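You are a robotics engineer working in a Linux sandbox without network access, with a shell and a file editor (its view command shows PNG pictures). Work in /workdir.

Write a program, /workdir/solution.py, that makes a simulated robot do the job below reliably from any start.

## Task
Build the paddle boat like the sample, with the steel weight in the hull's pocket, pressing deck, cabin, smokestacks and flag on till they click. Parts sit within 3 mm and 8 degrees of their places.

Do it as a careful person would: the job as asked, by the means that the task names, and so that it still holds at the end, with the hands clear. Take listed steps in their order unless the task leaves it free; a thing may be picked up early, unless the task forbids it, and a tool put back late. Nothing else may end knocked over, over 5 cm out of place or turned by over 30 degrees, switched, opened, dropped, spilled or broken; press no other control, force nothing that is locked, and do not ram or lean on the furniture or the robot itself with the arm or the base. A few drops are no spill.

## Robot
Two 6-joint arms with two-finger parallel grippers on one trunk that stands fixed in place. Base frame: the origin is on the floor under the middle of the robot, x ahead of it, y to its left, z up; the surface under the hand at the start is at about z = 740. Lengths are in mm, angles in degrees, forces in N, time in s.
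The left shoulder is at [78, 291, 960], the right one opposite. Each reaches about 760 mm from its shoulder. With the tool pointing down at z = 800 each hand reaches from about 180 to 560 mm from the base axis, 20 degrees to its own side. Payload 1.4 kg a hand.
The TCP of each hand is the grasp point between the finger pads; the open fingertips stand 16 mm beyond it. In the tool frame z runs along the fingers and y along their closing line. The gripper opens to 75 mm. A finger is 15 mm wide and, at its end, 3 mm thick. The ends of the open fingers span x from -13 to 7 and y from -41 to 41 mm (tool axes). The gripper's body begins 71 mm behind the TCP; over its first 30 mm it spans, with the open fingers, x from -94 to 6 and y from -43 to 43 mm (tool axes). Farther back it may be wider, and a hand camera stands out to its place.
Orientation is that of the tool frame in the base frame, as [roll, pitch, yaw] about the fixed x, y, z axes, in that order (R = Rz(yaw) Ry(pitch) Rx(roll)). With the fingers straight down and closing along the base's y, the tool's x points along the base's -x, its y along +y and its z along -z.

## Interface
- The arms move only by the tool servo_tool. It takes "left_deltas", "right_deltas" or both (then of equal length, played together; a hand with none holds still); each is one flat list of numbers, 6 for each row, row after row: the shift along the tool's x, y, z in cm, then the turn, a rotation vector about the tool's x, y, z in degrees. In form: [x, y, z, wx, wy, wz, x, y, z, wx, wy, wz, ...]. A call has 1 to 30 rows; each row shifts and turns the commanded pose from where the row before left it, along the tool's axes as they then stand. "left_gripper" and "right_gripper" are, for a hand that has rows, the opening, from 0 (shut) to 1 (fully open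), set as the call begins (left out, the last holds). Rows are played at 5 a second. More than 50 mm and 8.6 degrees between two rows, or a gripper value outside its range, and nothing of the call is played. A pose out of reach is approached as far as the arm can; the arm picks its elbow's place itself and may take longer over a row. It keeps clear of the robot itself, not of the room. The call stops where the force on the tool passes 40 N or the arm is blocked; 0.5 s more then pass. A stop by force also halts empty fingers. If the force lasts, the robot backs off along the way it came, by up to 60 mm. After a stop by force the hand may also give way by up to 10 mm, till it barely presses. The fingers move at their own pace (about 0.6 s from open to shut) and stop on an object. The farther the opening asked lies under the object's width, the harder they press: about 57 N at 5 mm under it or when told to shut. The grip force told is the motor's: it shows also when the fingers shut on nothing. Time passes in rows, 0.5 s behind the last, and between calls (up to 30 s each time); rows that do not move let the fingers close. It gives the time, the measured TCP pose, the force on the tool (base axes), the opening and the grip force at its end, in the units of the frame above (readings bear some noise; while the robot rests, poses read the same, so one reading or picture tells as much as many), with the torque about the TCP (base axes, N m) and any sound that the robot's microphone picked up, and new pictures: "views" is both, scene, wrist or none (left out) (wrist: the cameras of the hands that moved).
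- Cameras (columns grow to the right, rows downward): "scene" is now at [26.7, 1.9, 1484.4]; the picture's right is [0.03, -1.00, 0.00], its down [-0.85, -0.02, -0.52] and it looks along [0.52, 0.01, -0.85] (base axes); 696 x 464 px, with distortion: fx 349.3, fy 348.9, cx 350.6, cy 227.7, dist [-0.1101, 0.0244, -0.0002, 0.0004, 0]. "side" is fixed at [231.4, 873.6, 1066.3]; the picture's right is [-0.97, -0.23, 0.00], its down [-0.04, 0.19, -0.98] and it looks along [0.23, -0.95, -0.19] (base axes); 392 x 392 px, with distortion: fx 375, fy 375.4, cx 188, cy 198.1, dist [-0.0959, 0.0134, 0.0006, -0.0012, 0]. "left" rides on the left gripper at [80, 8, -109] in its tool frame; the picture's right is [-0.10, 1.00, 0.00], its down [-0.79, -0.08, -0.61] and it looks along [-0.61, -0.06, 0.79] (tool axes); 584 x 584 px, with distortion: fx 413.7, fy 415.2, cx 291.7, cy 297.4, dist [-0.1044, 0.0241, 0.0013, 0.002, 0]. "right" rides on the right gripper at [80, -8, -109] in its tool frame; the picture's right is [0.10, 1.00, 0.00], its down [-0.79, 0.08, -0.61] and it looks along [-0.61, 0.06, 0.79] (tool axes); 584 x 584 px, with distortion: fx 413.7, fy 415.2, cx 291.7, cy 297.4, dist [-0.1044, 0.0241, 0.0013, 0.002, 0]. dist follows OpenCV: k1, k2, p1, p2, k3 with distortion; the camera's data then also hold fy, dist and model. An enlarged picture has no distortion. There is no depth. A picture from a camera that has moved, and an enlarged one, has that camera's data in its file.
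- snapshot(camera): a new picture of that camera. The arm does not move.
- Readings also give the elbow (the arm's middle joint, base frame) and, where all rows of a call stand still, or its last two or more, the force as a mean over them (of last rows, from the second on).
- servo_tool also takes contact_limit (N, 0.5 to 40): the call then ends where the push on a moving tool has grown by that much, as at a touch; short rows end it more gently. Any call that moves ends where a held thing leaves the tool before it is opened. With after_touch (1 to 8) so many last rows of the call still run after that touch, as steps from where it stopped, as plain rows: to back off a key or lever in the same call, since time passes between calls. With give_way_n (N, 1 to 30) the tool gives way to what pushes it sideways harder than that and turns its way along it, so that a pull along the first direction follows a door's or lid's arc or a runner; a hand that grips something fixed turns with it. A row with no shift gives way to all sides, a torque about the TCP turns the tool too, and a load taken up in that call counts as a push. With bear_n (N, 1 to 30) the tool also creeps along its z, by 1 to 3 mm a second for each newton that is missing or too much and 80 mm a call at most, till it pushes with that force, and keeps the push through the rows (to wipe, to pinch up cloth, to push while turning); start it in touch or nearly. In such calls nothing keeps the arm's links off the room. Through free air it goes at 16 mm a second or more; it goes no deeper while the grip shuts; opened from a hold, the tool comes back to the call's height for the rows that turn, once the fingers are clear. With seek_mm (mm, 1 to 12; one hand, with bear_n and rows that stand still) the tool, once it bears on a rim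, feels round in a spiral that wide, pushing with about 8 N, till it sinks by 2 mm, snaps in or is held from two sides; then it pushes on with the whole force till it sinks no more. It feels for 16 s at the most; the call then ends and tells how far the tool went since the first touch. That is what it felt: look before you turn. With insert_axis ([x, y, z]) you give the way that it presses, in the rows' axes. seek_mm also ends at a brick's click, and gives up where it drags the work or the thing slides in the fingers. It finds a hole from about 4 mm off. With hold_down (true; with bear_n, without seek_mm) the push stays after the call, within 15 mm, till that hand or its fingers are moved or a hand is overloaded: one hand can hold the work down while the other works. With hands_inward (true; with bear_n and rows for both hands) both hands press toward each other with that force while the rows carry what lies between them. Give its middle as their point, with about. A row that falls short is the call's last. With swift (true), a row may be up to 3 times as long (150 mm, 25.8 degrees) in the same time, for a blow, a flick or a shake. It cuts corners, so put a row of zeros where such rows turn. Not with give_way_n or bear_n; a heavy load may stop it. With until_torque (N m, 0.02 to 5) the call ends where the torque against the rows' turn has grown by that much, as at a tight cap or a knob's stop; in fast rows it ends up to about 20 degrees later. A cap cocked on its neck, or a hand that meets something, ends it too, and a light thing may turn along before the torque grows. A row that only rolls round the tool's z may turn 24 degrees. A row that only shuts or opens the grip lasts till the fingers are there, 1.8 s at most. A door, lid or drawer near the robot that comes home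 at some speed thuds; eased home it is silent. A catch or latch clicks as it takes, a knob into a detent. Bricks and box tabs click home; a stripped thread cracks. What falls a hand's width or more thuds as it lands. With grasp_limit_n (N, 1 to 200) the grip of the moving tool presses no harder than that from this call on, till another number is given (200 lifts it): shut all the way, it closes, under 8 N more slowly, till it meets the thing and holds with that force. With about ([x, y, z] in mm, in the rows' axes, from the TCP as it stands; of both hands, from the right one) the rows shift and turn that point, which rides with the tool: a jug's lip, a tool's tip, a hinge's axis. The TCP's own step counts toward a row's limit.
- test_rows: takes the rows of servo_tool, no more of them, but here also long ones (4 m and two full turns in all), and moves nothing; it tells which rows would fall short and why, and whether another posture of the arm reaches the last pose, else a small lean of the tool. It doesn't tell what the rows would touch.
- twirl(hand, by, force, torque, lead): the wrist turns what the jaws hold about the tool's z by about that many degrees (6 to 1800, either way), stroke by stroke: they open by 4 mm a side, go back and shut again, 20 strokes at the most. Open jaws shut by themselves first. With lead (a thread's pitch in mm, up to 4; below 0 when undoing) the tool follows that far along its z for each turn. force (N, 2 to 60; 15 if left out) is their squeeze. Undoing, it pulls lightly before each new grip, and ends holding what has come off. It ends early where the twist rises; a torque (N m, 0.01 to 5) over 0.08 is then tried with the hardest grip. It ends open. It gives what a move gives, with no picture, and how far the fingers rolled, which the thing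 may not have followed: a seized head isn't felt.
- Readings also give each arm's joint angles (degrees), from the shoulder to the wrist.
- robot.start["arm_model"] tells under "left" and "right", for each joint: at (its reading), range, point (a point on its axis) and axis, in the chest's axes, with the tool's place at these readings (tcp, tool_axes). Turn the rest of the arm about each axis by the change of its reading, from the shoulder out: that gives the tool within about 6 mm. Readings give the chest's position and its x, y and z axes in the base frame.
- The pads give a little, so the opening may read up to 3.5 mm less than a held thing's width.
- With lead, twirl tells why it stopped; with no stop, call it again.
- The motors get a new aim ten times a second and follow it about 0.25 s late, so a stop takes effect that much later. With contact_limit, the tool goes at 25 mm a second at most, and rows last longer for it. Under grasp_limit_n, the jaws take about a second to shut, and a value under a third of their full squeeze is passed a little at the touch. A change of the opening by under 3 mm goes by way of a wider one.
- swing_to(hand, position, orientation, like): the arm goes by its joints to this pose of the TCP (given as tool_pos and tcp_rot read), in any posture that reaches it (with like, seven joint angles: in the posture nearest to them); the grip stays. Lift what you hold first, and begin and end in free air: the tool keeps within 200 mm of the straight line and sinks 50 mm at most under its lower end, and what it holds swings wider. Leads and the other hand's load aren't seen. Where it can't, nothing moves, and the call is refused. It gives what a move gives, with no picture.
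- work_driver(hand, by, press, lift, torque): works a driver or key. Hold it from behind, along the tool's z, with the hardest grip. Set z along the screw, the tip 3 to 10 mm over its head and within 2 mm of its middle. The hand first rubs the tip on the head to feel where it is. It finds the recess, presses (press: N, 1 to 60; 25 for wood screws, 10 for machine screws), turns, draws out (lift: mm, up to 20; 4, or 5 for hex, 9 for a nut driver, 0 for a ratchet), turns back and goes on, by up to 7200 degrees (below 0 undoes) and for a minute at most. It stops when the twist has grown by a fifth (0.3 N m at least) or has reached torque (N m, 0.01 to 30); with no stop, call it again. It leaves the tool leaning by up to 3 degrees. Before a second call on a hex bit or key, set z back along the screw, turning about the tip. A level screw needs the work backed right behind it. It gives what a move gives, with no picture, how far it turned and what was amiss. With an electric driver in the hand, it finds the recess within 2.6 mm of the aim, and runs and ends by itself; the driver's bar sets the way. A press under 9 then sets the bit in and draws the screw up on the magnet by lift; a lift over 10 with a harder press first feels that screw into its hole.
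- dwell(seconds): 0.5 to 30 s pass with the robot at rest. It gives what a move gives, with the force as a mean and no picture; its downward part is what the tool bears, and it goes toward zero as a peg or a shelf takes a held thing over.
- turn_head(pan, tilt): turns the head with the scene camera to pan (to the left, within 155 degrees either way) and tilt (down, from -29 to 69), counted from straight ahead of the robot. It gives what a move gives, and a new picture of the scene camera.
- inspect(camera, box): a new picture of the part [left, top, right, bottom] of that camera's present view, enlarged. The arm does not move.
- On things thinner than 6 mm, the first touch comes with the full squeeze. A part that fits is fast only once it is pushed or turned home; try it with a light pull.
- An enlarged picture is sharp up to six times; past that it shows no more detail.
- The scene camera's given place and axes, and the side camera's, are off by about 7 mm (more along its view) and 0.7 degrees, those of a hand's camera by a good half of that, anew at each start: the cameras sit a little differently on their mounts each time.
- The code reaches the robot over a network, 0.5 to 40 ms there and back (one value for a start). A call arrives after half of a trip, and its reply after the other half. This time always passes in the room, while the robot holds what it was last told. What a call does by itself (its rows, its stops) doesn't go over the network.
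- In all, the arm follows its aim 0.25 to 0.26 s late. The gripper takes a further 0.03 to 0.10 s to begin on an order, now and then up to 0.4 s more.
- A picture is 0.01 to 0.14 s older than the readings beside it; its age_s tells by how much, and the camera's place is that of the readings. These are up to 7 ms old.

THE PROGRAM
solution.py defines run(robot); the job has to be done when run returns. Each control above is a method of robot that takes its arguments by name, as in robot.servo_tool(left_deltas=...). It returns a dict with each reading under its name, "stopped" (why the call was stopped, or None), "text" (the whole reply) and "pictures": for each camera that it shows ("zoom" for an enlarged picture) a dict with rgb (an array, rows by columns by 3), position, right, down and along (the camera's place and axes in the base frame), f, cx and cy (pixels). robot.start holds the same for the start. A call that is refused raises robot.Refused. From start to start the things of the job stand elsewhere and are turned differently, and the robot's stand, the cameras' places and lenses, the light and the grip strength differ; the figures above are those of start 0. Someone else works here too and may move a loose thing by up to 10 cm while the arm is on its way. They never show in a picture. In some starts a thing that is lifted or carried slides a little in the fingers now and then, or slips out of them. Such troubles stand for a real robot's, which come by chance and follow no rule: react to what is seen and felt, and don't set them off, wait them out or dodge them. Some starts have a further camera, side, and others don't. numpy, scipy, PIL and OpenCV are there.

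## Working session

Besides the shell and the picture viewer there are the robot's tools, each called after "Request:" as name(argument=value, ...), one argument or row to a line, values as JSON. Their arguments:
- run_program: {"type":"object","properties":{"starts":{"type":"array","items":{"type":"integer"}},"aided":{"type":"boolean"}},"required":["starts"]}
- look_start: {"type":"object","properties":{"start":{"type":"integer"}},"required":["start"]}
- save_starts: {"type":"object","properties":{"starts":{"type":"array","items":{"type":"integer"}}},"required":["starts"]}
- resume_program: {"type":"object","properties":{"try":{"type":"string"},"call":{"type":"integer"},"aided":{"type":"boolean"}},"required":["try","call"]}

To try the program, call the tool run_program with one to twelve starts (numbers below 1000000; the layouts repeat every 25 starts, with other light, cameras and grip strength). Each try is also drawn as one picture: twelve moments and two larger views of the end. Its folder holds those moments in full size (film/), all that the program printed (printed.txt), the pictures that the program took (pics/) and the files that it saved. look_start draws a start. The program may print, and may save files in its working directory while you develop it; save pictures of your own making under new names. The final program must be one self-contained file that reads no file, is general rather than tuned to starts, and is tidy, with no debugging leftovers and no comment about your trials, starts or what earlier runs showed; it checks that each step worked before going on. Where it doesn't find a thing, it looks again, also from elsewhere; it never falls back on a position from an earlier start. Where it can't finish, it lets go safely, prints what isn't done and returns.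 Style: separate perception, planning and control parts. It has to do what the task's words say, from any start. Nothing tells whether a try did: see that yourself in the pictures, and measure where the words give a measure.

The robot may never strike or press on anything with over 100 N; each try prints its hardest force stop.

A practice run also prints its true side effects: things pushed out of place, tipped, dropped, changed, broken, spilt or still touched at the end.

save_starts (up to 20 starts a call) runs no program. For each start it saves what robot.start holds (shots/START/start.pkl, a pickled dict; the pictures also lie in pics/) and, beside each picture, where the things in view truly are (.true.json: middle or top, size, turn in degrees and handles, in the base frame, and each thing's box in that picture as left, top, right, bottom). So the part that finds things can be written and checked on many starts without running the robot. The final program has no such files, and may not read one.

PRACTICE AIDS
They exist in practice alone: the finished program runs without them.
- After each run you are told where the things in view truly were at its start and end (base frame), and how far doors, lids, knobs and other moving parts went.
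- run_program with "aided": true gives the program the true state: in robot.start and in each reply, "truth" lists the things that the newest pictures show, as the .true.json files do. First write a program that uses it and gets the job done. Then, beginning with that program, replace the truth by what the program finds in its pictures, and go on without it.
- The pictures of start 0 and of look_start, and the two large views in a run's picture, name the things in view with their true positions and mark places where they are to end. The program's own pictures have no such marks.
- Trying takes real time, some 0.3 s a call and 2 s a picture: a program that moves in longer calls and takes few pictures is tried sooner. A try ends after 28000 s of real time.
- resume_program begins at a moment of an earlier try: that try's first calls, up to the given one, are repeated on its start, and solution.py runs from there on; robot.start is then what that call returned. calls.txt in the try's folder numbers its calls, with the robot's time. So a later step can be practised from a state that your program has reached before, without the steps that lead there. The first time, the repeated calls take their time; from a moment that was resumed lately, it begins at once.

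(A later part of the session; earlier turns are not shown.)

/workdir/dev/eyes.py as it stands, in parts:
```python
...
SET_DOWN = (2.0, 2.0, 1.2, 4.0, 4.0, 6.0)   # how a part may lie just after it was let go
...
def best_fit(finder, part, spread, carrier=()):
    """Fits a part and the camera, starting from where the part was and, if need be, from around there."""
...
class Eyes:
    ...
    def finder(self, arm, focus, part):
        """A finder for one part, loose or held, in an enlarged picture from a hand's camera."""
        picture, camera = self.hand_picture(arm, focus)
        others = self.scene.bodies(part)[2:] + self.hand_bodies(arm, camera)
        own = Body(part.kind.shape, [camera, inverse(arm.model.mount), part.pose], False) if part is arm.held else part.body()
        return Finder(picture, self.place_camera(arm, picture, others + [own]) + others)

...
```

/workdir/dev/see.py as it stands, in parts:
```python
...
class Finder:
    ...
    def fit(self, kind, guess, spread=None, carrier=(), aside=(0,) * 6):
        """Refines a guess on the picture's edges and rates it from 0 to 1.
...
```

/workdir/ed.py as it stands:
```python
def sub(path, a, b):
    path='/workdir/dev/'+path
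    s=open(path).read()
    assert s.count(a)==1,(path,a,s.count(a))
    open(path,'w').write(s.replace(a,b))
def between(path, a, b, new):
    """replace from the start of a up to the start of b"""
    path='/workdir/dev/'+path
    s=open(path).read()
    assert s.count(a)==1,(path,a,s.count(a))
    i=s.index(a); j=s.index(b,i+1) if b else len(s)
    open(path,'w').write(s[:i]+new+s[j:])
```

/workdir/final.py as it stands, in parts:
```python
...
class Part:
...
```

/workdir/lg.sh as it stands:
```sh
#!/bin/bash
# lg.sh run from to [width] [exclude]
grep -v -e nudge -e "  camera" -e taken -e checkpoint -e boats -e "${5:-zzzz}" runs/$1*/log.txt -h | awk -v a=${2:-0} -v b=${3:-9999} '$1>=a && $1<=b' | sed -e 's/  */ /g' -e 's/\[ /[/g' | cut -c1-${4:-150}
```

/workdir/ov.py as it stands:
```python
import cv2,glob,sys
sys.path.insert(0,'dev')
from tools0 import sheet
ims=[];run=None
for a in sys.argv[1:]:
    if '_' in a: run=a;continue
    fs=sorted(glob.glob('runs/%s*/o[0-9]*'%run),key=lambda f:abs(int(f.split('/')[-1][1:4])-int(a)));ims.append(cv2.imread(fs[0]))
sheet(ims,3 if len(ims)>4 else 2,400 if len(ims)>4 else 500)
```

Request:
run_program(
  starts=[213,200,201,202,203,204,205,206,207,208,209,210],
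)

```text
start 213: the program crashed; ended at 911 s after 754 calls; force stops 0; side effects: none; picture: runs/029_start213/film.png
truly, at the start (base frame, mm): steel weight middle [515.0, -70.0, 745.0], turned 43.0 degrees; paddle wheel axle middle [699.0, -81.0, 770.0], turned 31.0 degrees; orange life ring middle [190.0, -546.0, 757.0], turned 0.0 degrees; white deck middle [668.0, -303.0, 764.0], turned 19.0 degrees; yellow cabin middle [446.0, -196.0, 768.0], turned -3.0 degrees; red smokestack middle [175.0, -460.0, 765.0], turned -74.0 degrees; red smokestack middle [361.0, -303.0, 765.0], turned -111.0 degrees; green flag middle [241.0, -388.0, 775.0], turned 89.0 degrees; sample boat middle [355.0, -557.0, 793.0], turned -135.0 degrees; boat work board middle [472.0, -331.0, 750.0], turned -135.0 degrees; blue hull middle [482.0, -331.0, 766.0], turned -135.0 degrees
truly, at the end (base frame, mm): steel weight middle [496.0, -317.0, 761.0], turned 45.0 degrees; paddle wheel axle middle [497.0, -318.0, 772.0], turned -135.0 degrees; orange life ring middle [523.0, -290.0, 788.0], turned 69.0 degrees; white deck middle [482.0, -331.0, 788.0], turned -135.0 degrees; yellow cabin middle [487.0, -326.0, 799.0], turned 45.0 degrees; red smokestack middle [175.0, -460.0, 765.0], turned -74.0 degrees; red smokestack middle [498.0, -316.0, 821.0], turned -115.0 degrees; green flag middle [241.0, -388.0, 775.0], turned 89.0 degrees
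Setback: the deck does not go in.
Setback: the deck does not go in.
Setback: stopped in row 7 (right hand): the held thing left the tool; the commanded pose is now the measured one.
Traceback (most recent call last):
  File "/workdir/dev/task.py", line 350, in run
    builder.build()
    ~~~~~~~~~~~~~^^
  File "/workdir/dev/task.py", line 328, in build
    self.mount(kind, seat)
    ~~~~~~~~~~^^^^^^^^^^^^
  File "/workdir/dev/task.py", line 307, in mount
    part = self.locate(kind, seat)
  File "/workdir/dev/task.py", line 74, in locate
    self.eyes.survey()
    ~~~~~~~~~~~~~~~~^^
  File "/workdir/dev/eyes.py", line 105, in survey
    seen = best_fit(finder, Part(kind, seat), SET_DOWN)
  File "/workdir/dev/eyes.py", line 33, in best_fit
    first, tries = camera.M, []
                   ^^^^^^^^
AttributeError: 'numpy.ndarray' object has no attribute 'M'

start 200: the program ran to its end; ended at 337 s after 237 calls; force stops 0; side effects: none; picture: runs/029_start200/film.png
truly, at the start (base frame, mm): steel weight middle [358.0, 34.0, 757.0], turned -34.0 degrees; paddle wheel axle middle [408.0, 253.0, 770.0], turned 130.0 degrees; orange life ring middle [375.0, 105.0, 757.0], turned -118.0 degrees; white deck middle [591.0, 246.0, 764.0], turned -102.0 degrees; yellow cabin middle [465.0, 232.0, 768.0], turned -85.0 degrees; red smokestack middle [342.0, -89.0, 765.0], turned 144.0 degrees; red smokestack middle [466.0, -278.0, 765.0], turned -60.0 degrees; green flag middle [392.0, -266.0, 775.0], turned 78.0 degrees; boat work board middle [468.0, 50.0, 750.0], turned -90.0 degrees; blue hull middle [475.0, 56.0, 766.0], turned -90.0 degrees; sample boat middle [545.0, -193.0, 793.0], turned -90.0 degrees; red pennant middle [370.0,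 495.0, 782.0], turned -90.0 degrees; yellow hopper middle [440.0, 498.0, 773.0], turned -90.0 degrees
truly, at the end (base frame, mm): steel weight middle [475.0, 75.0, 761.0], turned -89.0 degrees; paddle wheel axle middle [475.0, 76.0, 772.0], turned 91.0 degrees; orange life ring middle [475.0, 116.0, 788.0], turned -148.0 degrees; white deck middle [475.0, 56.0, 788.0], turned -89.0 degrees; yellow cabin middle [475.0, 63.0, 799.0], turned -89.0 degrees; red smokestack middle [475.0, 78.0, 821.0], turned 174.0 degrees; red smokestack middle [475.0, 48.0, 821.0], turned 0.0 degrees; green flag middle [476.0, 5.0, 807.0], turned -89.0 degrees; red pennant middle [370.0, 495.0, 782.0], turned -90.0 degrees
Setback: the smokestack lies otherwise than planned.
The boat is built.

start 201: the program ran to its end; ended at 562 s after 390 calls; force stops 0; side effects: none; picture: runs/029_start201/film.png
truly, at the start (base frame, mm): steel weight middle [377.0, 96.0, 753.0], turned 144.0 degrees; paddle wheel axle middle [674.0, -35.0, 758.0], turned -7.0 degrees; orange life ring middle [459.0, -395.0, 757.0], turned 172.0 degrees; white deck middle [595.0, 136.0, 764.0], turned -93.0 degrees; yellow cabin middle [669.0, 171.0, 756.0], turned -80.0 degrees; red smokestack middle [419.0, -117.0, 765.0], turned 36.0 degrees; red smokestack middle [422.0, -294.0, 765.0], turned -95.0 degrees; green flag middle [365.0, -217.0, 763.0], turned -41.0 degrees; blue hull middle [525.0, -94.0, 766.0], turned -90.0 degrees; boat work board middle [518.0, -100.0, 750.0], turned -90.0 degrees; sample boat middle [595.0, -343.0, 793.0], turned -90.0 degrees; red pennant middle [420.0, 345.0, 782.0], turned -90.0 degrees; yellow hopper middle [490.0, 348.0, 773.0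], turned -90.0 degrees; red pennant middle [420.0, 408.0, 782.0], turned -90.0 degrees
truly, at the end (base frame, mm): steel weight middle [524.0, -75.0, 761.0], turned 90.0 degrees; paddle wheel axle middle [524.0, -74.0, 772.0], turned -90.0 degrees; orange life ring middle [525.0, -34.0, 788.0], turned -110.0 degrees; white deck middle [524.0, -94.0, 788.0], turned -90.0 degrees; yellow cabin middle [524.0, -87.0, 799.0], turned -90.0 degrees; red smokestack middle [524.0, -72.0, 821.0], turned 33.0 degrees; red smokestack middle [525.0, -102.0, 821.0], turned -38.0 degrees; green flag middle [525.0, -146.0, 807.0], turned -90.0 degrees; red pennant middle [420.0, 345.0, 782.0], turned -90.0 degrees; red pennant middle [420.0, 408.0, 782.0], turned -90.0 degrees; yellow hopper middle [490.0, 348.0, 773.0], turned -90.0 degrees
Setback: the steel weight does not go in.
The boat is built.

start 202: the program crashed; ended at 744 s after 490 calls; force stops 0; side effects: none; picture: runs/029_start202/film.png
truly, at the start (base frame, mm): steel weight middle [600.0, -260.0, 753.0], turned 109.0 degrees; paddle wheel axle middle [568.0, 59.0, 765.0], turned -157.0 degrees; orange life ring middle [282.0, -250.0, 757.0], turned 170.0 degrees; white deck middle [599.0, -168.0, 764.0], turned -41.0 degrees; yellow cabin middle [475.0, -351.0, 768.0], turned 30.0 degrees; red smokestack middle [353.0, -228.0, 765.0], turned 155.0 degrees; red smokestack middle [181.0, -471.0, 765.0], turned 65.0 degrees; green flag middle [409.0, -367.0, 775.0], turned 149.0 degrees; sample boat middle [284.0, -487.0, 793.0], turned -135.0 degrees; blue hull middle [411.0, -260.0, 766.0], turned -135.0 degrees; boat work board middle [401.0, -260.0, 750.0], turned -135.0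 degrees
truly, at the end (base frame, mm): steel weight middle [426.0, -246.0, 761.0], turned -135.0 degrees; paddle wheel axle middle [425.0, -247.0, 772.0], turned 45.0 degrees; orange life ring middle [455.0, -218.0, 788.0], turned 155.0 degrees; white deck middle [412.0, -261.0, 788.0], turned -135.0 degrees; yellow cabin middle [417.0, -256.0, 799.0], turned 45.0 degrees; red smokestack middle [428.0, -245.0, 821.0], turned 123.0 degrees; red smokestack middle [181.0, -471.0, 765.0], turned 65.0 degrees; green flag middle [409.0, -368.0, 775.0], turned 149.0 degrees; sample boat middle [284.0, -487.0, 793.0], turned -135.0 degrees; blue hull middle [412.0, -261.0, 766.0], turned -135.0 degrees
Setback: the steel weight does not go in.
Setback: the steel weight does not go in.
Traceback (most recent call last):
  File "/workdir/dev/task.py", line 350, in run
    builder.build()
    ~~~~~~~~~~~~~^^
  File "/workdir/dev/task.py", line 328, in build
    self.mount(kind, seat)
    ~~~~~~~~~~^^^^^^^^^^^^
  File "/workdir/dev/task.py", line 307, in mount
    part = self.locate(kind, seat)
  File "/workdir/dev/task.py", line 74, in locate
    self.eyes.survey()
    ~~~~~~~~~~~~~~~~^^
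  File "/workdir/dev/eyes.py", line 105, in survey
    seen = best_fit(finder, Part(kind, seat), SET_DOWN)
  File "/workdir/dev/eyes.py", line 33, in best_fit
    first, tries = camera.M, []
                   ^^^^^^^^
AttributeError: 'numpy.ndarray' object has no attribute 'M'

start 203: the program ran to its end; ended at 185 s after 103 calls; force stops 0; side effects: none; picture: runs/029_start203/film.png
truly, at the start (base frame, mm): steel weight middle [354.0, -148.0, 757.0], turned 38.0 degrees; paddle wheel axle middle [449.0, 219.0, 770.0], turned 89.0 degrees; orange life ring middle [321.0, -305.0, 745.0], turned -32.0 degrees; white deck middle [603.0, 6.0, 762.0], turned 77.0 degrees; yellow cabin middle [349.0, 226.0, 768.0], turned 169.0 degrees; red smokestack middle [473.0, 27.0, 765.0], turned 60.0 degrees; red smokestack middle [422.0, -450.0, 765.0], turned -42.0 degrees; green flag middle [389.0, -238.0, 775.0], turned -7.0 degrees; red pennant middle [370.0, 345.0, 782.0], turned -90.0 degrees; red pennant middle [370.0, 408.0, 782.0], turned -90.0 degrees; yellow hopper middle [440.0, 348.0, 773.0], turned -90.0 degrees; purple pail middle [372.0, 482.0, 766.0], turned -90.0 degrees; green sieve middle [432.0, 443.0, 760.0], turned -90.0 degrees; sample mill middle [543.0, 389.0, 878.0], turned -90.0 degrees; white catch pan middle [380.0, 555.0, 760.0], turned -2.0 degrees; teal mill foot middle [465.0, 579.0, 767.0], turned -90.0 degrees
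truly, at the end (base frame, mm): steel weight middle [474.0, -73.0, 761.0], turned 90.0 degrees; paddle wheel axle middle [449.0, 222.0, 770.0], turned 89.0 degrees; orange life ring middle [321.0, -305.0, 745.0], turned -32.0 degrees; white deck middle [603.0, 6.0, 762.0], turned 77.0 degrees; yellow cabin middle [349.0, 226.0, 768.0], turned 169.0 degrees; red smokestack middle [473.0, 27.0, 765.0], turned 60.0 degrees; red smokestack middle [422.0, -450.0, 765.0], turned -42.0 degrees; green flag middle [389.0, -238.0, 775.0], turned -7.0 degrees; red pennant middle [370.0, 345.0, 782.0], turned -90.0 degrees; sample mill middle [543.0, 389.0, 878.0], turned -90.0 degrees; red pennant middle [370.0, 408.0, 782.0], turned -90.0 degrees; yellow hopper middle [440.0, 348.0, 773.0], turned -90.0 degrees; purple pail middle [372.0, 482.0, 766.0], turned -90.0 degrees; green sieve middle [432.0, 443.0, 760.0], turned -90.0 degrees
Setback: the steel weight does not sit right.
Setback: no grip reaches the steel weight.
Setback: the grip on the steel weight failed.
Setback: no grip reaches the steel weight.
Setback: no grip reaches the steel weight.
Setback: the grip on the steel weight failed.
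Setback: no grip reaches the steel weight.
Setback: the steel weight is not where it was.
Setback: no grip reaches the steel weight.
Stopped: the steel weight could not be fitted.
Not done: steel weight, paddle wheel axle, deck, life ring, cabin, smokestack, smokestack, flag.

start 204: the program ran to its end; ended at 426 s after 274 calls; force stops 0; side effects: none; picture: runs/029_start204/film.png
truly, at the start (base frame, mm): steel weight middle [464.0, 35.0, 757.0], turned -87.0 degrees; paddle wheel axle middle [481.0, 318.0, 770.0], turned -140.0 degrees; orange life ring middle [648.0, 38.0, 757.0], turned -43.0 degrees; white deck middle [678.0, 233.0, 764.0], turned 105.0 degrees; yellow cabin middle [451.0, 214.0, 768.0], turned 41.0 degrees; red smokestack middle [448.0, -216.0, 765.0], turned 132.0 degrees; red smokestack middle [514.0, -267.0, 765.0], turned -155.0 degrees; green flag middle [496.0, -204.0, 775.0], turned -48.0 degrees; blue hull middle [575.0, 56.0, 766.0], turned -90.0 degrees; boat work board middle [568.0, 50.0, 750.0], turned -90.0 degrees; red pennant middle [470.0, 495.0, 782.0], turned -90.0 degrees; sample boat middle [645.0, -193.0, 793.0], turned -90.0 degrees; yellow hopper middle [540.0, 498.0, 773.0], turned -90.0 degrees; red pennant middle [470.0, 558.0, 782.0], turned -90.0 degrees
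truly, at the end (base frame, mm): steel weight middle [574.0, 75.0, 761.0], turned -90.0 degrees; paddle wheel axle middle [575.0, 76.0, 772.0], turned -90.0 degrees; orange life ring middle [575.0, 116.0, 788.0], turned -26.0 degrees; white deck middle [574.0, 57.0, 788.0], turned -90.0 degrees; yellow cabin middle [574.0, 64.0, 799.0], turned 90.0 degrees; red smokestack middle [575.0, 79.0, 821.0], turned 158.0 degrees; red smokestack middle [574.0, 49.0, 821.0], turned -114.0 degrees; green flag middle [574.0, 5.0, 807.0], turned -89.0 degrees
The boat is built.

start 205: the program ran to its end; ended at 417 s after 281 calls; force stops 0; side effects: none; picture: runs/029_start205/film.png
truly, at the start (base frame, mm): steel weight middle [383.0, 78.0, 757.0], turned -111.0 degrees; paddle wheel axle middle [455.0, 319.0, 769.0], turned -118.0 degrees; orange life ring middle [344.0, -87.0, 757.0], turned 146.0 degrees; white deck middle [551.0, 151.0, 764.0], turned 108.0 degrees; yellow cabin middle [571.0, -1.0, 768.0], turned -4.0 degrees; red smokestack middle [373.0, 17.0, 765.0], turned 120.0 degrees; red smokestack middle [456.0, -311.0, 765.0], turned 64.0 degrees; green flag middle [334.0, -210.0, 775.0], turned -174.0 degrees; red pennant middle [370.0, 395.0, 782.0], turned -90.0 degrees; red pennant middle [370.0, 458.0, 782.0], turned -90.0 degrees; purple pail middle [372.0, 532.0, 766.0], turned -90.0 degrees; yellow hopper middle [440.0, 398.0, 773.0], turned -90.0 degrees; green sieve middle [432.0, 493.0, 760.0], turned -90.0 degrees; sample mill middle [543.0, 439.0, 878.0], turned -90.0 degrees; white catch pan middle [380.0, 605.0, 760.0], turned -2.0 degrees; sample boat middle [545.0, -293.0, 793.0], turned -90.0 degrees
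truly, at the end (base frame, mm): steel weight middle [474.0, -25.0, 761.0], turned -90.0 degrees; paddle wheel axle middle [475.0, -24.0, 772.0], turned -90.0 degrees; orange life ring middle [474.0, 17.0, 788.0], turned 158.0 degrees; white deck middle [474.0, -44.0, 788.0], turned -90.0 degrees; yellow cabin middle [474.0, -37.0, 799.0], turned -91.0 degrees; red smokestack middle [475.0, -22.0, 821.0], turned 105.0 degrees; red smokestack middle [474.0, -52.0, 821.0], turned 123.0 degrees; green flag middle [474.0, -96.0, 807.0], turned -90.0 degrees; red pennant middle [370.0, 395.0, 782.0], turned -90.0 degrees; yellow hopper middle [440.0, 398.0, 773.0], turned -90.0 degrees; sample mill middle [543.0, 439.0, 878.0], turned -90.0 degrees; red pennant middle [370.0, 458.0, 782.0], turned -90.0 degrees
The boat is built.

start 206: the program ran to its end; ended at 399 s after 260 calls; force stops 0; side effects: none; picture: runs/029_start206/film.png
truly, at the start (base frame, mm): steel weight middle [384.0, 196.0, 757.0], turned -21.0 degrees; paddle wheel axle middle [309.0, 313.0, 770.0], turned -17.0 degrees; orange life ring middle [335.0, -225.0, 757.0], turned 157.0 degrees; white deck middle [495.0, 236.0, 764.0], turned -93.0 degrees; yellow cabin middle [506.0, 55.0, 768.0], turned 102.0 degrees; red smokestack middle [505.0, 129.0, 765.0], turned 134.0 degrees; red smokestack middle [265.0, 162.0, 753.0], turned 35.0 degrees; green flag middle [321.0, -337.0, 775.0], turned -147.0 degrees; blue hull middle [425.0, 6.0, 766.0], turned -90.0 degrees; yellow hopper middle [390.0, 448.0, 773.0], turned -90.0 degrees; red pennant middle [320.0, 445.0, 782.0], turned -90.0 degrees; boat work board middle [418.0, 0.0, 750.0], turned -90.0 degrees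; sample mill middle [493.0, 489.0, 878.0], turned -90.0 degrees; red pennant middle [320.0, 508.0, 782.0], turned -90.0 degrees; sample boat middle [495.0, -243.0, 793.0], turned -90.0 degrees; green sieve middle [382.0, 543.0, 760.0], turned -90.0 degrees
truly, at the end (base frame, mm): steel weight middle [424.0, 24.0, 761.0], turned -90.0 degrees; paddle wheel axle middle [425.0, 26.0, 772.0], turned -90.0 degrees; orange life ring middle [424.0, 65.0, 788.0], turned -114.0 degrees; white deck middle [424.0, 6.0, 788.0], turned -90.0 degrees; yellow cabin middle [424.0, 13.0, 799.0], turned 90.0 degrees; red smokestack middle [424.0, 28.0, 821.0], turned 121.0 degrees; red smokestack middle [424.0, -2.0, 821.0], turned 34.0 degrees; green flag middle [424.0, -46.0, 807.0], turned -91.0 degrees; sample mill middle [493.0, 489.0, 878.0], turned -90.0 degrees; red pennant middle [320.0, 445.0, 782.0], turned -90.0 degrees; yellow hopper middle [390.0, 448.0, 773.0], turned -90.0 degrees; sample boat middle [495.0, -243.0, 793.0], turned -90.0 degrees
Setback: the life ring is not where it was.
The boat is built.

start 207: the program ran to its end; ended at 382 s after 258 calls; force stops 0; side effects: none; picture: runs/029_start207/film.png
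truly, at the start (base frame, mm): steel weight middle [364.0, -68.0, 745.0], turned -71.0 degrees; paddle wheel axle middle [482.0, 217.0, 771.0], turned 47.0 degrees; orange life ring middle [435.0, -164.0, 757.0], turned 68.0 degrees; white deck middle [595.0, 136.0, 764.0], turned -93.0 degrees; yellow cabin middle [503.0, 51.0, 768.0], turned -49.0 degrees; red smokestack middle [413.0, -359.0, 765.0], turned -163.0 degrees; red smokestack middle [431.0, 42.0, 765.0], turned -122.0 degrees; green flag middle [396.0, -245.0, 775.0], turned 103.0 degrees; red pennant middle [420.0, 408.0, 782.0], turned -90.0 degrees; purple pail middle [422.0, 482.0, 766.0], turned -90.0 degrees; red pennant middle [420.0, 345.0, 782.0], turned -90.0 degrees; white catch pan middle [430.0, 555.0, 760.0], turned -2.0 degrees; blue hull middle [525.0, -94.0, 766.0], turned -90.0 degrees; boat work board middle [518.0, -100.0, 750.0], turned -90.0 degrees; green sieve middle [482.0, 443.0, 760.0], turned -90.0 degrees; yellow hopper middle [490.0, 348.0, 773.0], turned -90.0 degrees
truly, at the end (base frame, mm): steel weight middle [525.0, -73.0, 761.0], turned 90.0 degrees; paddle wheel axle middle [526.0, -73.0, 772.0], turned -90.0 degrees; orange life ring middle [526.0, -34.0, 788.0], turned 86.0 degrees; white deck middle [525.0, -93.0, 788.0], turned -90.0 degrees; yellow cabin middle [525.0, -86.0, 799.0], turned -90.0 degrees; red smokestack middle [525.0, -101.0, 821.0], turned -84.0 degrees; red smokestack middle [524.0, -71.0, 821.0], turned -139.0 degrees; green flag middle [525.0, -145.0, 807.0], turned -89.0 degrees; red pennant middle [420.0, 345.0, 782.0], turned -90.0 degrees; red pennant middle [420.0, 408.0, 782.0], turned -90.0 degrees; yellow hopper middle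 [490.0, 348.0, 773.0], turned -90.0 degrees
The boat is built.

start 208: the program ran to its end; ended at 347 s after 242 calls; force stops 0; side effects: none; picture: runs/029_start208/film.png
truly, at the start (base frame, mm): steel weight middle [460.0, 27.0, 757.0], turned -175.0 degrees; paddle wheel axle middle [421.0, 378.0, 770.0], turned -69.0 degrees; orange life ring middle [610.0, 56.0, 757.0], turned 174.0 degrees; white deck middle [457.0, 247.0, 764.0], turned -116.0 degrees; yellow cabin middle [598.0, 153.0, 768.0], turned 80.0 degrees; red smokestack middle [510.0, -206.0, 765.0], turned -130.0 degrees; red smokestack middle [473.0, -52.0, 765.0], turned -45.0 degrees; green flag middle [432.0, -281.0, 775.0], turned -167.0 degrees; blue hull middle [525.0, 56.0, 766.0], turned -90.0 degrees; boat work board middle [518.0, 50.0, 750.0], turned -90.0 degrees; sample boat middle [595.0, -193.0, 793.0], turned -90.0 degrees; red pennant middle [420.0, 495.0, 782.0], turned -90.0 degrees
truly, at the end (base frame, mm): steel weight middle [525.0, 75.0, 761.0], turned 91.0 degrees; paddle wheel axle middle [526.0, 76.0, 772.0], turned 91.0 degrees; orange life ring middle [524.0, 116.0, 788.0], turned -156.0 degrees; white deck middle [525.0, 56.0, 788.0], turned -89.0 degrees; yellow cabin middle [525.0, 63.0, 799.0], turned 91.0 degrees; red smokestack middle [525.0, 48.0, 821.0], turned -84.0 degrees; red smokestack middle [525.0, 78.0, 821.0], turned -41.0 degrees; green flag middle [526.0, 4.0, 807.0], turned -89.0 degrees
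Setback: the paddle wheel axle is not where it was.
The boat is built.

start 209: the program ran to its end; ended at 171 s after 59 calls; force stops 0; side effects: none; picture: runs/029_start209/film.png
truly, at the start (base frame, mm): steel weight middle [594.0, -15.0, 757.0], turned -51.0 degrees; paddle wheel axle middle [511.0, 351.0, 770.0], turned 87.0 degrees; orange life ring middle [353.0, -262.0, 757.0], turned 28.0 degrees; white deck middle [577.0, 227.0, 764.0], turned -118.0 degrees; yellow cabin middle [371.0, 343.0, 768.0], turned 76.0 degrees; red smokestack middle [458.0, 201.0, 765.0], turned -56.0 degrees; red smokestack middle [353.0, 35.0, 765.0], turned 66.0 degrees; green flag middle [439.0, -220.0, 775.0], turned -7.0 degrees; red pennant middle [370.0, 445.0, 782.0], turned -90.0 degrees; red pennant middle [370.0, 508.0, 782.0], turned -90.0 degrees; purple pail middle [372.0, 582.0, 766.0], turned -90.0 degrees; yellow hopper middle [440.0, 448.0, 773.0], turned -90.0 degrees; blue hull middle [475.0, 6.0, 766.0], turned -90.0 degrees; boat work board middle [468.0, 0.0, 750.0], turned -90.0 degrees; green sieve middle [432.0, 543.0, 760.0], turned -90.0 degrees; sample boat middle [545.0, -243.0, 793.0], turned -90.0 degrees
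truly, at the end (base frame, mm): steel weight middle [594.0, -15.0, 757.0], turned -51.0 degrees; paddle wheel axle middle [511.0, 351.0, 770.0], turned 87.0 degrees; orange life ring middle [353.0, -262.0, 757.0], turned 28.0 degrees; white deck middle [577.0, 227.0, 764.0], turned -118.0 degrees; yellow cabin middle [371.0, 343.0, 768.0], turned 76.0 degrees; red smokestack middle [458.0, 201.0, 765.0], turned -56.0 degrees; red smokestack middle [353.0, 35.0, 765.0], turned 66.0 degrees; green flag middle [439.0, -220.0, 775.0], turned -7.0 degrees; red pennant middle [370.0, 445.0, 782.0], turned -90.0 degrees; yellow hopper middle [440.0, 448.0, 773.0], turned -90.0 degrees; sample mill middle [543.0, 489.0, 878.0], turned -90.0 degrees
Setback: the steel weight lies otherwise than planned.
Setback: no grip reaches the steel weight.
Setback: the steel weight lies otherwise than planned.
Setback: no grip reaches the steel weight.
Setback: the steel weight lies otherwise than planned.
Setback: no grip reaches the steel weight.
Setback: the steel weight lies otherwise than planned.
Setback: no grip reaches the steel weight.
Setback: the steel weight lies otherwise than planned.
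Stopped: the steel weight could not be fitted.
Not done: steel weight, paddle wheel axle, deck, life ring, cabin, smokestack, smokestack, flag.

start 210: the program ran to its end; ended at 398 s after 268 calls; force stops 0; side effects: none; picture: runs/029_start210/film.png
truly, at the start (base frame, mm): steel weight middle [572.0, 122.0, 757.0], turned 119.0 degrees; paddle wheel axle middle [357.0, 326.0, 770.0], turned 176.0 degrees; orange life ring middle [459.0, -270.0, 757.0], turned 150.0 degrees; white deck middle [494.0, 246.0, 764.0], turned -24.0 degrees; yellow cabin middle [625.0, 225.0, 756.0], turned -89.0 degrees; red smokestack middle [415.0, 50.0, 765.0], turned 141.0 degrees; red smokestack middle [343.0, 151.0, 765.0], turned -168.0 degrees; green flag middle [552.0, -38.0, 775.0], turned 120.0 degrees; blue hull middle [475.0, 56.0, 766.0], turned -90.0 degrees; boat work board middle [468.0, 50.0, 750.0], turned -90.0 degrees; red pennant middle [370.0, 495.0, 782.0], turned -90.0 degrees; yellow hopper middle [440.0, 498.0, 773.0], turned -90.0 degrees; sample boat middle [545.0, -193.0, 793.0], turned -90.0 degrees; red pennant middle [370.0, 558.0, 782.0], turned -90.0 degrees; sample mill middle [543.0, 539.0, 878.0], turned -90.0 degrees
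truly, at the end (base frame, mm): steel weight middle [475.0, 74.0, 761.0], turned 90.0 degrees; paddle wheel axle middle [474.0, 76.0, 772.0], turned 90.0 degrees; orange life ring middle [476.0, 116.0, 788.0], turned -145.0 degrees; white deck middle [474.0, 56.0, 788.0], turned -90.0 degrees; yellow cabin middle [474.0, 63.0, 799.0], turned -91.0 degrees; red smokestack middle [474.0, 78.0, 821.0], turned 81.0 degrees; red smokestack middle [474.0, 48.0, 821.0], turned 165.0 degrees; green flag middle [474.0, 4.0, 807.0], turned -90.0 degrees; red pennant middle [370.0, 495.0, 782.0], turned -90.0 degrees
The boat is built.
```

```bash
cd /workdir; python - <<'EOF'
from ed import *
sub('eyes.py','seen = best_fit(finder, Part(kind, seat), SET_DOWN)','seen = finder.fit(kind, seat, SET_DOWN)')
EOF
./lg.sh 029_start209 12 42 150 found; echo; ./lg.sh 029_start203 26 75 140 "placed"; python ov.py 029_start209 29 31 32 35 029_start203 $(grep RESULT runs/029_start203/log.txt | head -1 | awk '{print $1, $1+3}')
```

```text
 12 9 head 0.88
 12 9 route 1 32.00
 14 18 mount [-3.6 0.6 1.8 -0.1 -0. 0. ] [100. 100.]
 14 18 route 1 32.00
 16 22 route 1 32.00
 18 28 calibrated left 3 [0. 0.1 -0.1 3.6 -0.5 -3.6 7.2 3.9 -4.8 0.2 -1. -0. 0. -0.2 -0.1 -0. -0. -0. ]
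 18 28 route 1 32.00
 19 33 route 1 32.00
 21 37 mount [3.1 1.3 2.5 0.1 0.1 -0.1] [100. 100.]
 21 37 route 1 32.00
 23 43 route 3 32.00
 26 51 calibrated right 3 [-0. 0.1 0.3 1.7 0.3 -1.5 -0.3 6.9 -0.5 -0.1 -0.9 -0.1 -0.1 -0.1 -0.3 0. 0. 0. ]
 26 51 PLAN steel weight right 2.98 final False w 40 56.00 64.00 [20.8 118.1 5.5] tilt [45. 35.]
 26 51 route 3 32.00
 28 60 placed 0.00 False [0. 0. 0. 0. 0. 0.]
 28 60 sight steel weight 0.97 [-1.7 1.7 -0.2 -0.2 -0. 0.4] [64.]
 30 61 placed 0.00 False [0. -0.1 0.1 0. 0. 0. ]
 30 61 sight steel weight 0.98 [1.6 -0.5 -4. -25.6 0.5 2.4] [100.]
 30 61 SETBACK the steel weight lies otherwise than planned
 30 61 route 3 32.00
 31 71 route 1 32.00
 33 75 placed 0.88 False [-0.2 -0.5 0.1 0. -0.1 -0.1]
 33 75 search steel weight [(np.float64(1.0), array([21.5, 118.6, 5.5])), (np.float64(0.5839562257644886), array([32., 104., 9.]))]
 34 75 placed 0.00 False [0. 0. 0. 0. 0. 0.]
 34 75 sight steel weight 1.00 [-0.7 0.9 -0.3 -0.6 -0. -0. ] [91.5]
 34 75 SETBACK no grip reaches the steel weight
 34 75 PLAN steel weight right 2.72 final False w 40 64.00 64.00 [20.5 118.8 5.2] tilt [49.4 35. ]
 34 75 route 1 32.00
 35 82 route 2 32.00
 37 88 placed 0.00 False [0. 0. 0. 0. 0. 0.]
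 37 88 sight steel weight 0.98 [-0.1 0.4 -3.7 -25.4 0.3 4.3] [100.]
 37 88 SETBACK the steel weight lies otherwise than planned
 37 88 route 2 32.00
 38 97 route 1 32.00
 40 101 placed 0.87 False [-0.3 -0.4 0.2 -0. -0.1 -0.1]
 40 101 search steel weight [(np.float64(1.0), array([21.6, 118.6, 5.5])), (np.float64(0.6230442618572768), array([31.2, 103.3, 9. ]))]
 41 101 placed 0.00 False [0. 0. 0. 0. 0. 0.]
 41 101 sight steel weight 1.00 [-0.6 0.7 -0.3 -0.6 -0. 0. ] [91.6]
 41 101 SETBACK no grip reaches the steel weight
 41 101 PLAN steel weight right 3.12 final False w 40 64.00 64.00 [20.7 118.8 5.1] tilt [49.4 35. ]
 41 101 route 1 32.00
 42 108 route 2 32.00

 26 54 calibrated right 3 [0. 0.1 0.1 0.6 0.4 -1.5 1.5 3.5 -2.7 -0.1 -1. 0.1 -0. 0.1 0.1 0.1 0. 0. ]
 26 54 PLAN steel weight right 0.69 final True w 18 42.00 34.00 [54.3 -121.5 5.5] tilt [4.9 5. ]
 26 54 route 1 32.00
 28 58 sight steel weight 1.00 [0.7 -0.7 -0.2 0.2 1. 0.3] [82.9]
 30 60 sight steel weight 0.99 [0.1 -0.1 -0.1 -0.2 -0.1 -0.3] [76.2]
 34 64 settle 3 [-0.2 0.1 -0.6 -0.3 -0.1 -0.2]
 35 65 gripped 17.00 18
 36 67 route 3 32.00
 38 71 sight steel weight 1.00 [0.9 0.1 -0.7 0. 0. 0.1] [87.3 94.7]
 39 73 settle 0 [0.2 0.1 3.5 0.5 -0. 0.3]
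 40 73 sight steel weight 0.99 [0.5 0.1 -0.9 -0. -0.7 -0. ] [88.1 90.3]
 40 73 lined 0.25 [1.1 0.1 4.7 0.4 -0.8 0.3]
 41 74 settle 0 [-0.6 0.4 0.6 0.6 0.3 -0.1]
 42 74 sight steel weight 0.99 [-0. -0. -0. 0. -0.1 -0.1] [80.4 96.2]
 42 74 lined 4.71 [-0.7 0.3 0.3 0.7 0.2 -0.1]
 46 82 sight steel weight 0.96 [0. 0.1 0. -0. 0.1 0. ] [72.4 90.2]
 46 82 sunk 0.80 [0. 0.] [-2.1 -0.7 -0.9 0.5 -0.4 -0. ] [-5.4 -3. -0.1]
 48 84 sight steel weight 0.92 [0.1 0. 0. 0. 0.3 0.1] [64.2 85.6]
 48 84 lowered [-2. -0.5 -0.9 0.1 -0.5 0.2] [-6.9 -2.4 0.6]
 49 84 sight steel weight 0.96 [-0.1 0. -0. 0. -0.3 0. ] [72. 89.1]
 52 88 sight steel weight 0.99 [0. 0. -0.7 0.6 1.2 -0. ] [81. 89.4]
 52 88 RESULT steel weight [-2. -0.6 -1.7] 1.44 clicked False
 52 88 SETBACK the steel weight does not sit right
 52 88 route 1 32.00
 54 96 search steel weight [(np.float64(0.40550649985184656), array([-92.3, 82.8, 5.6]))]
 55 96 sight steel weight 0.36 [-0.4 0.1 -0. 0. 0. 0.8] [26.3 100. ]
 55 96 SETBACK no grip reaches the steel weight
 55 96 route 1 32.00
 63 102 head 0.91
 63 102 found cabin 0.76 [-319.2 -125. 15.7] lean 0 up 1.0
 63 102 found paddle wheel axle 0.96 [-315.1 -24.8 18. ] lean 0 up 1.0
 63 102 found smokestack 0.92 [354.3 -53.4 13.5] lean 0 up 1.0
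 63 102 found smokestack 0.90 [-120. -1.3 13.5] lean 0 up 1.0
 63 102 found life ring 0.86 [210.9 -153.4 -7. ] lean 0 up 1.0
 63 102 found flag 0.86 [144.1 -86.1 23.4] lean 0 up 1.0
 63 102 found deck 0.90 [-99.2 127. 11.9] lean 20 up 0.9
 63 102 found steel weight 0.61 [-352.4 -114. 5.5] lean 0 up 1.0
 63 102 PLAN steel weight left 4.36 final False w 40 64.00 64.00 [-352.4 -114. 5.5] tilt [15. 15.]
 63 102 route 1 32.00
 65 115 sight steel weight 0.77 [0.9 -3.1 -0.1 -0.2 -0.1 2.6] [77.6]
 67 116 sight steel weight 0.51 [-0.2 3. 0.1 0. -0.1 -0.1] [56.6]
 70 120 settle 2 [-0.2 -0.9 -0.9 -0.5 0.2 -0.5]
 71 121 gripped 0.00 40
 74 124 search steel weight [(np.float64(0.581481919701129), array([-354. , -113.3, 5.4]))]
 75 124 sight steel weight 0.77 [0.3 -4.1 -0.1 -0.2 -0.1 -0. ] [75.7]
 75 124 SETBACK the grip on the steel weight failed
 75 124 route 1 32.00
```

View /workdir/v/a.png

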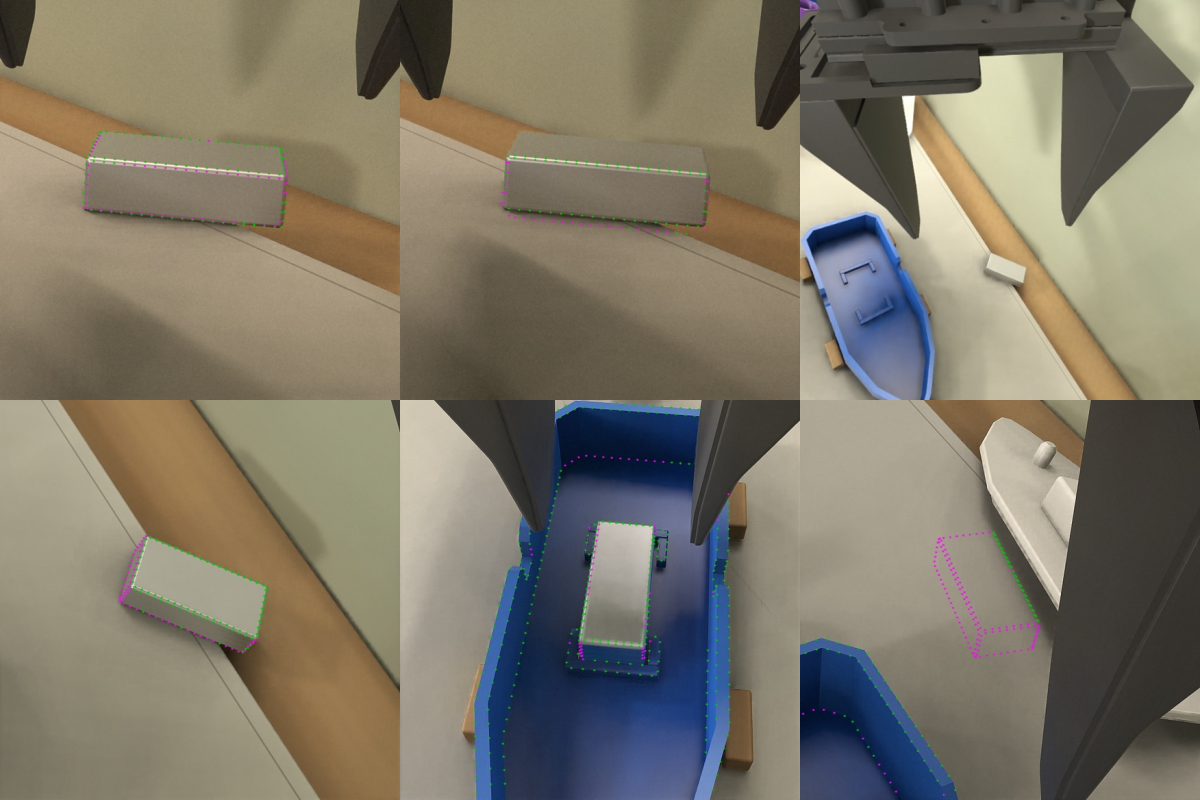

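```bash
cd /workdir; for r in 029_start201 029_start202; do echo $r; grep "PLAN steel\|sunk\|lined\|SETBACK\|RESULT" runs/$r/log.txt | sed -e 's/  */ /g' -e 's/\[ /[/g' | cut -c1-120 | awk '/RESULT/{print;exit} /lined/{l=$0;next} {print}' | head -34; done
```

```text
029_start201
 27 56 PLAN steel weight right 1.79 final True w 18 42.00 34.00 [-189.3 -148.1 1.1] tilt [17.5 15. ]
 43 82 sunk 0.80 [0. 0.] [-10.7 -0.7 5.9 0.7 1.5 0.6] [-7.1 -2.9 1.5]
 55 97 sunk 0.80 [0. 0.] [1.3 -0.3 2.6 0.3 -0.5 0.1] [-6.3 -4.3 1.3]
 58 103 sunk 1.30 [0. 0.] [1.4 -0.3 2.5 0.1 -0.5 0.2] [-1.7 -0.6 3. ]
 61 108 sunk None [0. 0.] [1.4 -0.2 2.5 0. -0.5 0.1] [0.4 -0.3 3.7]
 70 120 sunk 0.80 [-0.4 0. ] [1.2 -0.3 2.4 0.3 -0.7 0.1] [-6.3 -4.3 1. ]
 73 125 sunk 1.30 [-0.4 0. ] [1.3 -0.3 2.3 -0. -0.6 -0. ] [-10.2 -4.6 1.9]
 76 130 sunk None [-0.4 0. ] [1.3 -0.1 2.3 -0.1 -0.8 0. ] [-1.2 0.5 3.2]
 86 144 sunk 0.80 [-0.6 0. ] [-9.5 -0.7 5.8 0.4 1.1 0.6] [-0.1 -0.7 0.8]
 97 158 sunk 0.80 [-0.6 0. ] [-7.6 -3.6 6. -0. 0.8 0.3] [-6.4 -2.8 1.6]
106 171 sunk 0.80 [-0.6 0. ] [-10.2 -2.8 6.1 0. 1.2 0.6] [-7.2 -3.4 2.2]
115 184 sunk 0.80 [-0.6 0. ] [1.1 -0.3 2.3 0.3 -0.7 0. ] [-1.2 -1.7 0.9]
118 190 sunk 1.30 [-0.6 0. ] [1.1 -0.3 2.3 0. -0.6 0.1] [-2. -1.7 1.8]
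121 195 sunk None [-0.6 0. ] [1.1 -0.2 2.2 -0.1 -0.8 0.2] [-6.6 -2.8 1.6]
134 211 sunk 0.80 [-0.8 0. ] [1. -0.4 2.2 0.2 -0.8 0.2] [-6.6 -3.4 0.9]
137 216 sunk 1.30 [-0.8 0. ] [1. -0.3 2.2 -0.1 -0.8 0.2] [-6.6 -2.9 1.5]
140 222 sunk None [-0.8 0. ] [1. 0. 2. -0.2 -1. 0.2] [-1.3 -1.1 3.1]
141 223 SETBACK the steel weight does not go in
148 234 PLAN steel weight right 1.89 final True w 18 42.00 34.00 [-31.9 -96.7 6.1] tilt [14. 15.]
170 264 sunk 0.80 [0. 0.] [-0.1 -0.6 0.1 -0. 0. 0. ] [-11. -3.3 1.1]
176 268 RESULT steel weight [-0. -0.6 -0.1] 0.59 clicked False
029_start202
 26 56 PLAN steel weight right 9.29 final False w 18 42.00 42.00 [-131.6 130.6 3.9] tilt [43.1 35. ]
 42 94 PLAN steel weight right 0.84 final True w 18 42.00 34.00 [-30.4 -97.2 4.9] tilt [3.4 5. ]
 59 121 sunk 0.80 [0. 0.] [1. 0.4 3.4 -0.5 -0.6 0.4] [3.3 0.7 5.4]
 62 126 sunk 1.30 [0. 0.] [1.1 0.4 3.4 -0.5 -0.7 0.4] [-2.1 0.3 3.8]
 65 132 sunk None [0. 0.] [1.4 0.3 3.4 -0.5 -0.8 0.4] [-3.8 -1. 2.6]
 74 145 sunk 0.80 [-0.6 -0.2] [-0.7 2.4 7. -0.1 -0.4 -0.4] [2.6 1.1 6.3]
 77 150 sunk 1.30 [-0.6 -0.2] [-0.7 2.9 7. 0.2 -0.6 -0.6] [-0.1 0.3 3.4]
 87 165 sunk 0.80 [-0.6 -0.2] [0. 1. 5.7 -0.7 -0.3 -0.3] [2.6 1. 6.6]
 90 170 sunk 1.30 [-0.6 -0.2] [-0.1 1. 5.8 -0.5 -0.5 -0.6] [0.1 0.2 3.2]
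 93 175 sunk None [-0.6 -0.2] [-0.2 1. 5.8 -0.5 -0.5 -0.7] [-2.2 0.1 3.1]
100 188 sunk 0.80 [-0.8 -0.4] [-6. 1.1 5.9 -0.6 1. -0.2] [3.6 0.6 5.2]
111 204 sunk 0.80 [-0.8 -0.4] [0.9 0.2 3.1 -0.6 -0.8 0. ] [0.8 0. 4.4]
114 209 sunk 1.30 [-0.8 -0.4] [0.9 0.2 3.1 -0.5 -1. -0. ] [-0.7 0.2 3.8]
117 214 sunk None [-0.8 -0.4] [1.5 0.1 3.1 -0.6 -1.4 -0. ] [-2.3 -0.5 2.3]
129 230 sunk 0.80 [-1. -0.4] [0.8 0.2 3. -0.6 -0.7 0.1] [5.2 0.1 4. ]
132 236 sunk 1.30 [-1. -0.4] [0.8 0.2 3.1 -0.5 -0.9 -0. ] [-0.8 -0.4 3. ]
135 241 sunk None [-1. -0.4] [1.2 0.2 3. -0.6 -1.2 -0.1] [-4.3 0.5 3.4]
145 256 sunk 0.80 [-1. -0.4] [-4.6 7. 7. 0.9 0.3 -0.3] [2.6 0.9 5.2]
155 270 sunk 0.80 [-1. -0.4] [-5.1 9.3 7.2 1.1 0.4 -0.3] [2.6 0.6 4.1]
156 272 SETBACK the steel weight does not go in
163 282 PLAN steel weight right 0.89 final True w 18 42.00 34.00 [-31. -95. 7.8] tilt [3.9 0. ]
181 309 sunk 0.80 [0. 0.] [1.7 -0.4 6.1 0.7 -0.6 -0.3] [-5. -0.7 4. ]
184 314 sunk 1.30 [0. 0.] [1.7 -0.4 6.1 0.5 -0.8 -0.3] [-0.8 0.2 4.4]
187 319 sunk None [0. 0.] [1.6 -0.3 6.2 0.3 -1. -0.4] [-1. -0.5 4.8]
209 344 sunk 0.80 [-0.2 0. ] [1.7 -0.4 6. 0.6 -0.6 -0.2] [-4. -0.8 4.2]
212 349 sunk 1.30 [-0.2 0. ] [1.6 -0.4 6. 0.4 -0.6 -0.2] [-0.3 0.3 5. ]
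215 354 sunk None [-0.2 0. ] [1.6 -0.4 6. 0.3 -0.7 -0.2] [2.2 1.1 5.3]
224 368 sunk 0.80 [-0.4 0. ] [1.6 -0.5 6.1 1.2 -0.7 -0.2] [-3.8 -0.7 4.1]
227 373 sunk 1.30 [-0.4 0. ] [1.5 -0.5 6.2 1. -0.9 -0.1] [1.9 1.2 5.7]
230 378 sunk None [-0.4 0. ] [1.5 -0.4 6.2 0.9 -1.2 -0.2] [1.8 -0.1 7.2]
238 390 sunk 0.80 [-0.4 0. ] [1.6 -0.5 5.9 1. -0.5 -0.2] [-3.7 -0.7 4.8]
241 396 sunk 1.30 [-0.4 0. ] [1.5 -0.4 6. 0.8 -0.6 -0.2] [1.7 1.7 6.4]
244 401 sunk None [-0.4 0. ] [1.5 -0.4 6.1 0.7 -0.8 -0.2] [2.1 1.4 6.2]
252 414 sunk 0.80 [-0.4 0. ] [1.6 -0.5 6. 0.8 -0.6 -0.1] [-3.2 -0.4 4.7]
```

```bash
cd /workdir; ./lg.sh 029_start202 156 182 130 "placed\|route\|settle"; python ov.py 029_start202 49 59 181 209 029_start201 55 170
```

```text
156 272 SETBACK the steel weight does not go in
159 277 sight steel weight 0.80 [-0. 0. -0. -0. 0.2 -0.1] [62.9 91.3]
163 282 sight steel weight 1.00 [0.2 0.5 -0.5 -0.2 4. -0.7] [75.9 98. ]
163 282 PLAN steel weight right 0.89 final True w 18 42.00 34.00 [-31. -95. 7.8] tilt [3.9 0. ]
165 285 sight steel weight 0.97 [-1.1 -0.7 1.2 1.6 3.8 0.5] [84.6]
167 286 sight steel weight 0.98 [1.3 0.4 -2.9 -2. -4.1 -1.8] [72.1]
171 292 gripped 17.20 18
174 297 sight steel weight 0.85 [-0.3 -0. 1.2 -0.7 -2.1 -0.5] [80.5 96.2]
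177 300 sight steel weight 0.84 [-0. -0. -0. 0. 0.1 -0. ] [81.8 96.5]
177 300 lined 5.28 [0.4 0.2 -0.3 0.6 0.3 0.2]
181 309 sight steel weight 0.84 [0. 0. 0. 0. -0. -0.1] [78.3 92.2]
181 309 sunk 0.80 [0. 0.] [1.7 -0.4 6.1 0.7 -0.6 -0.3] [-5. -0.7 4. ]
```

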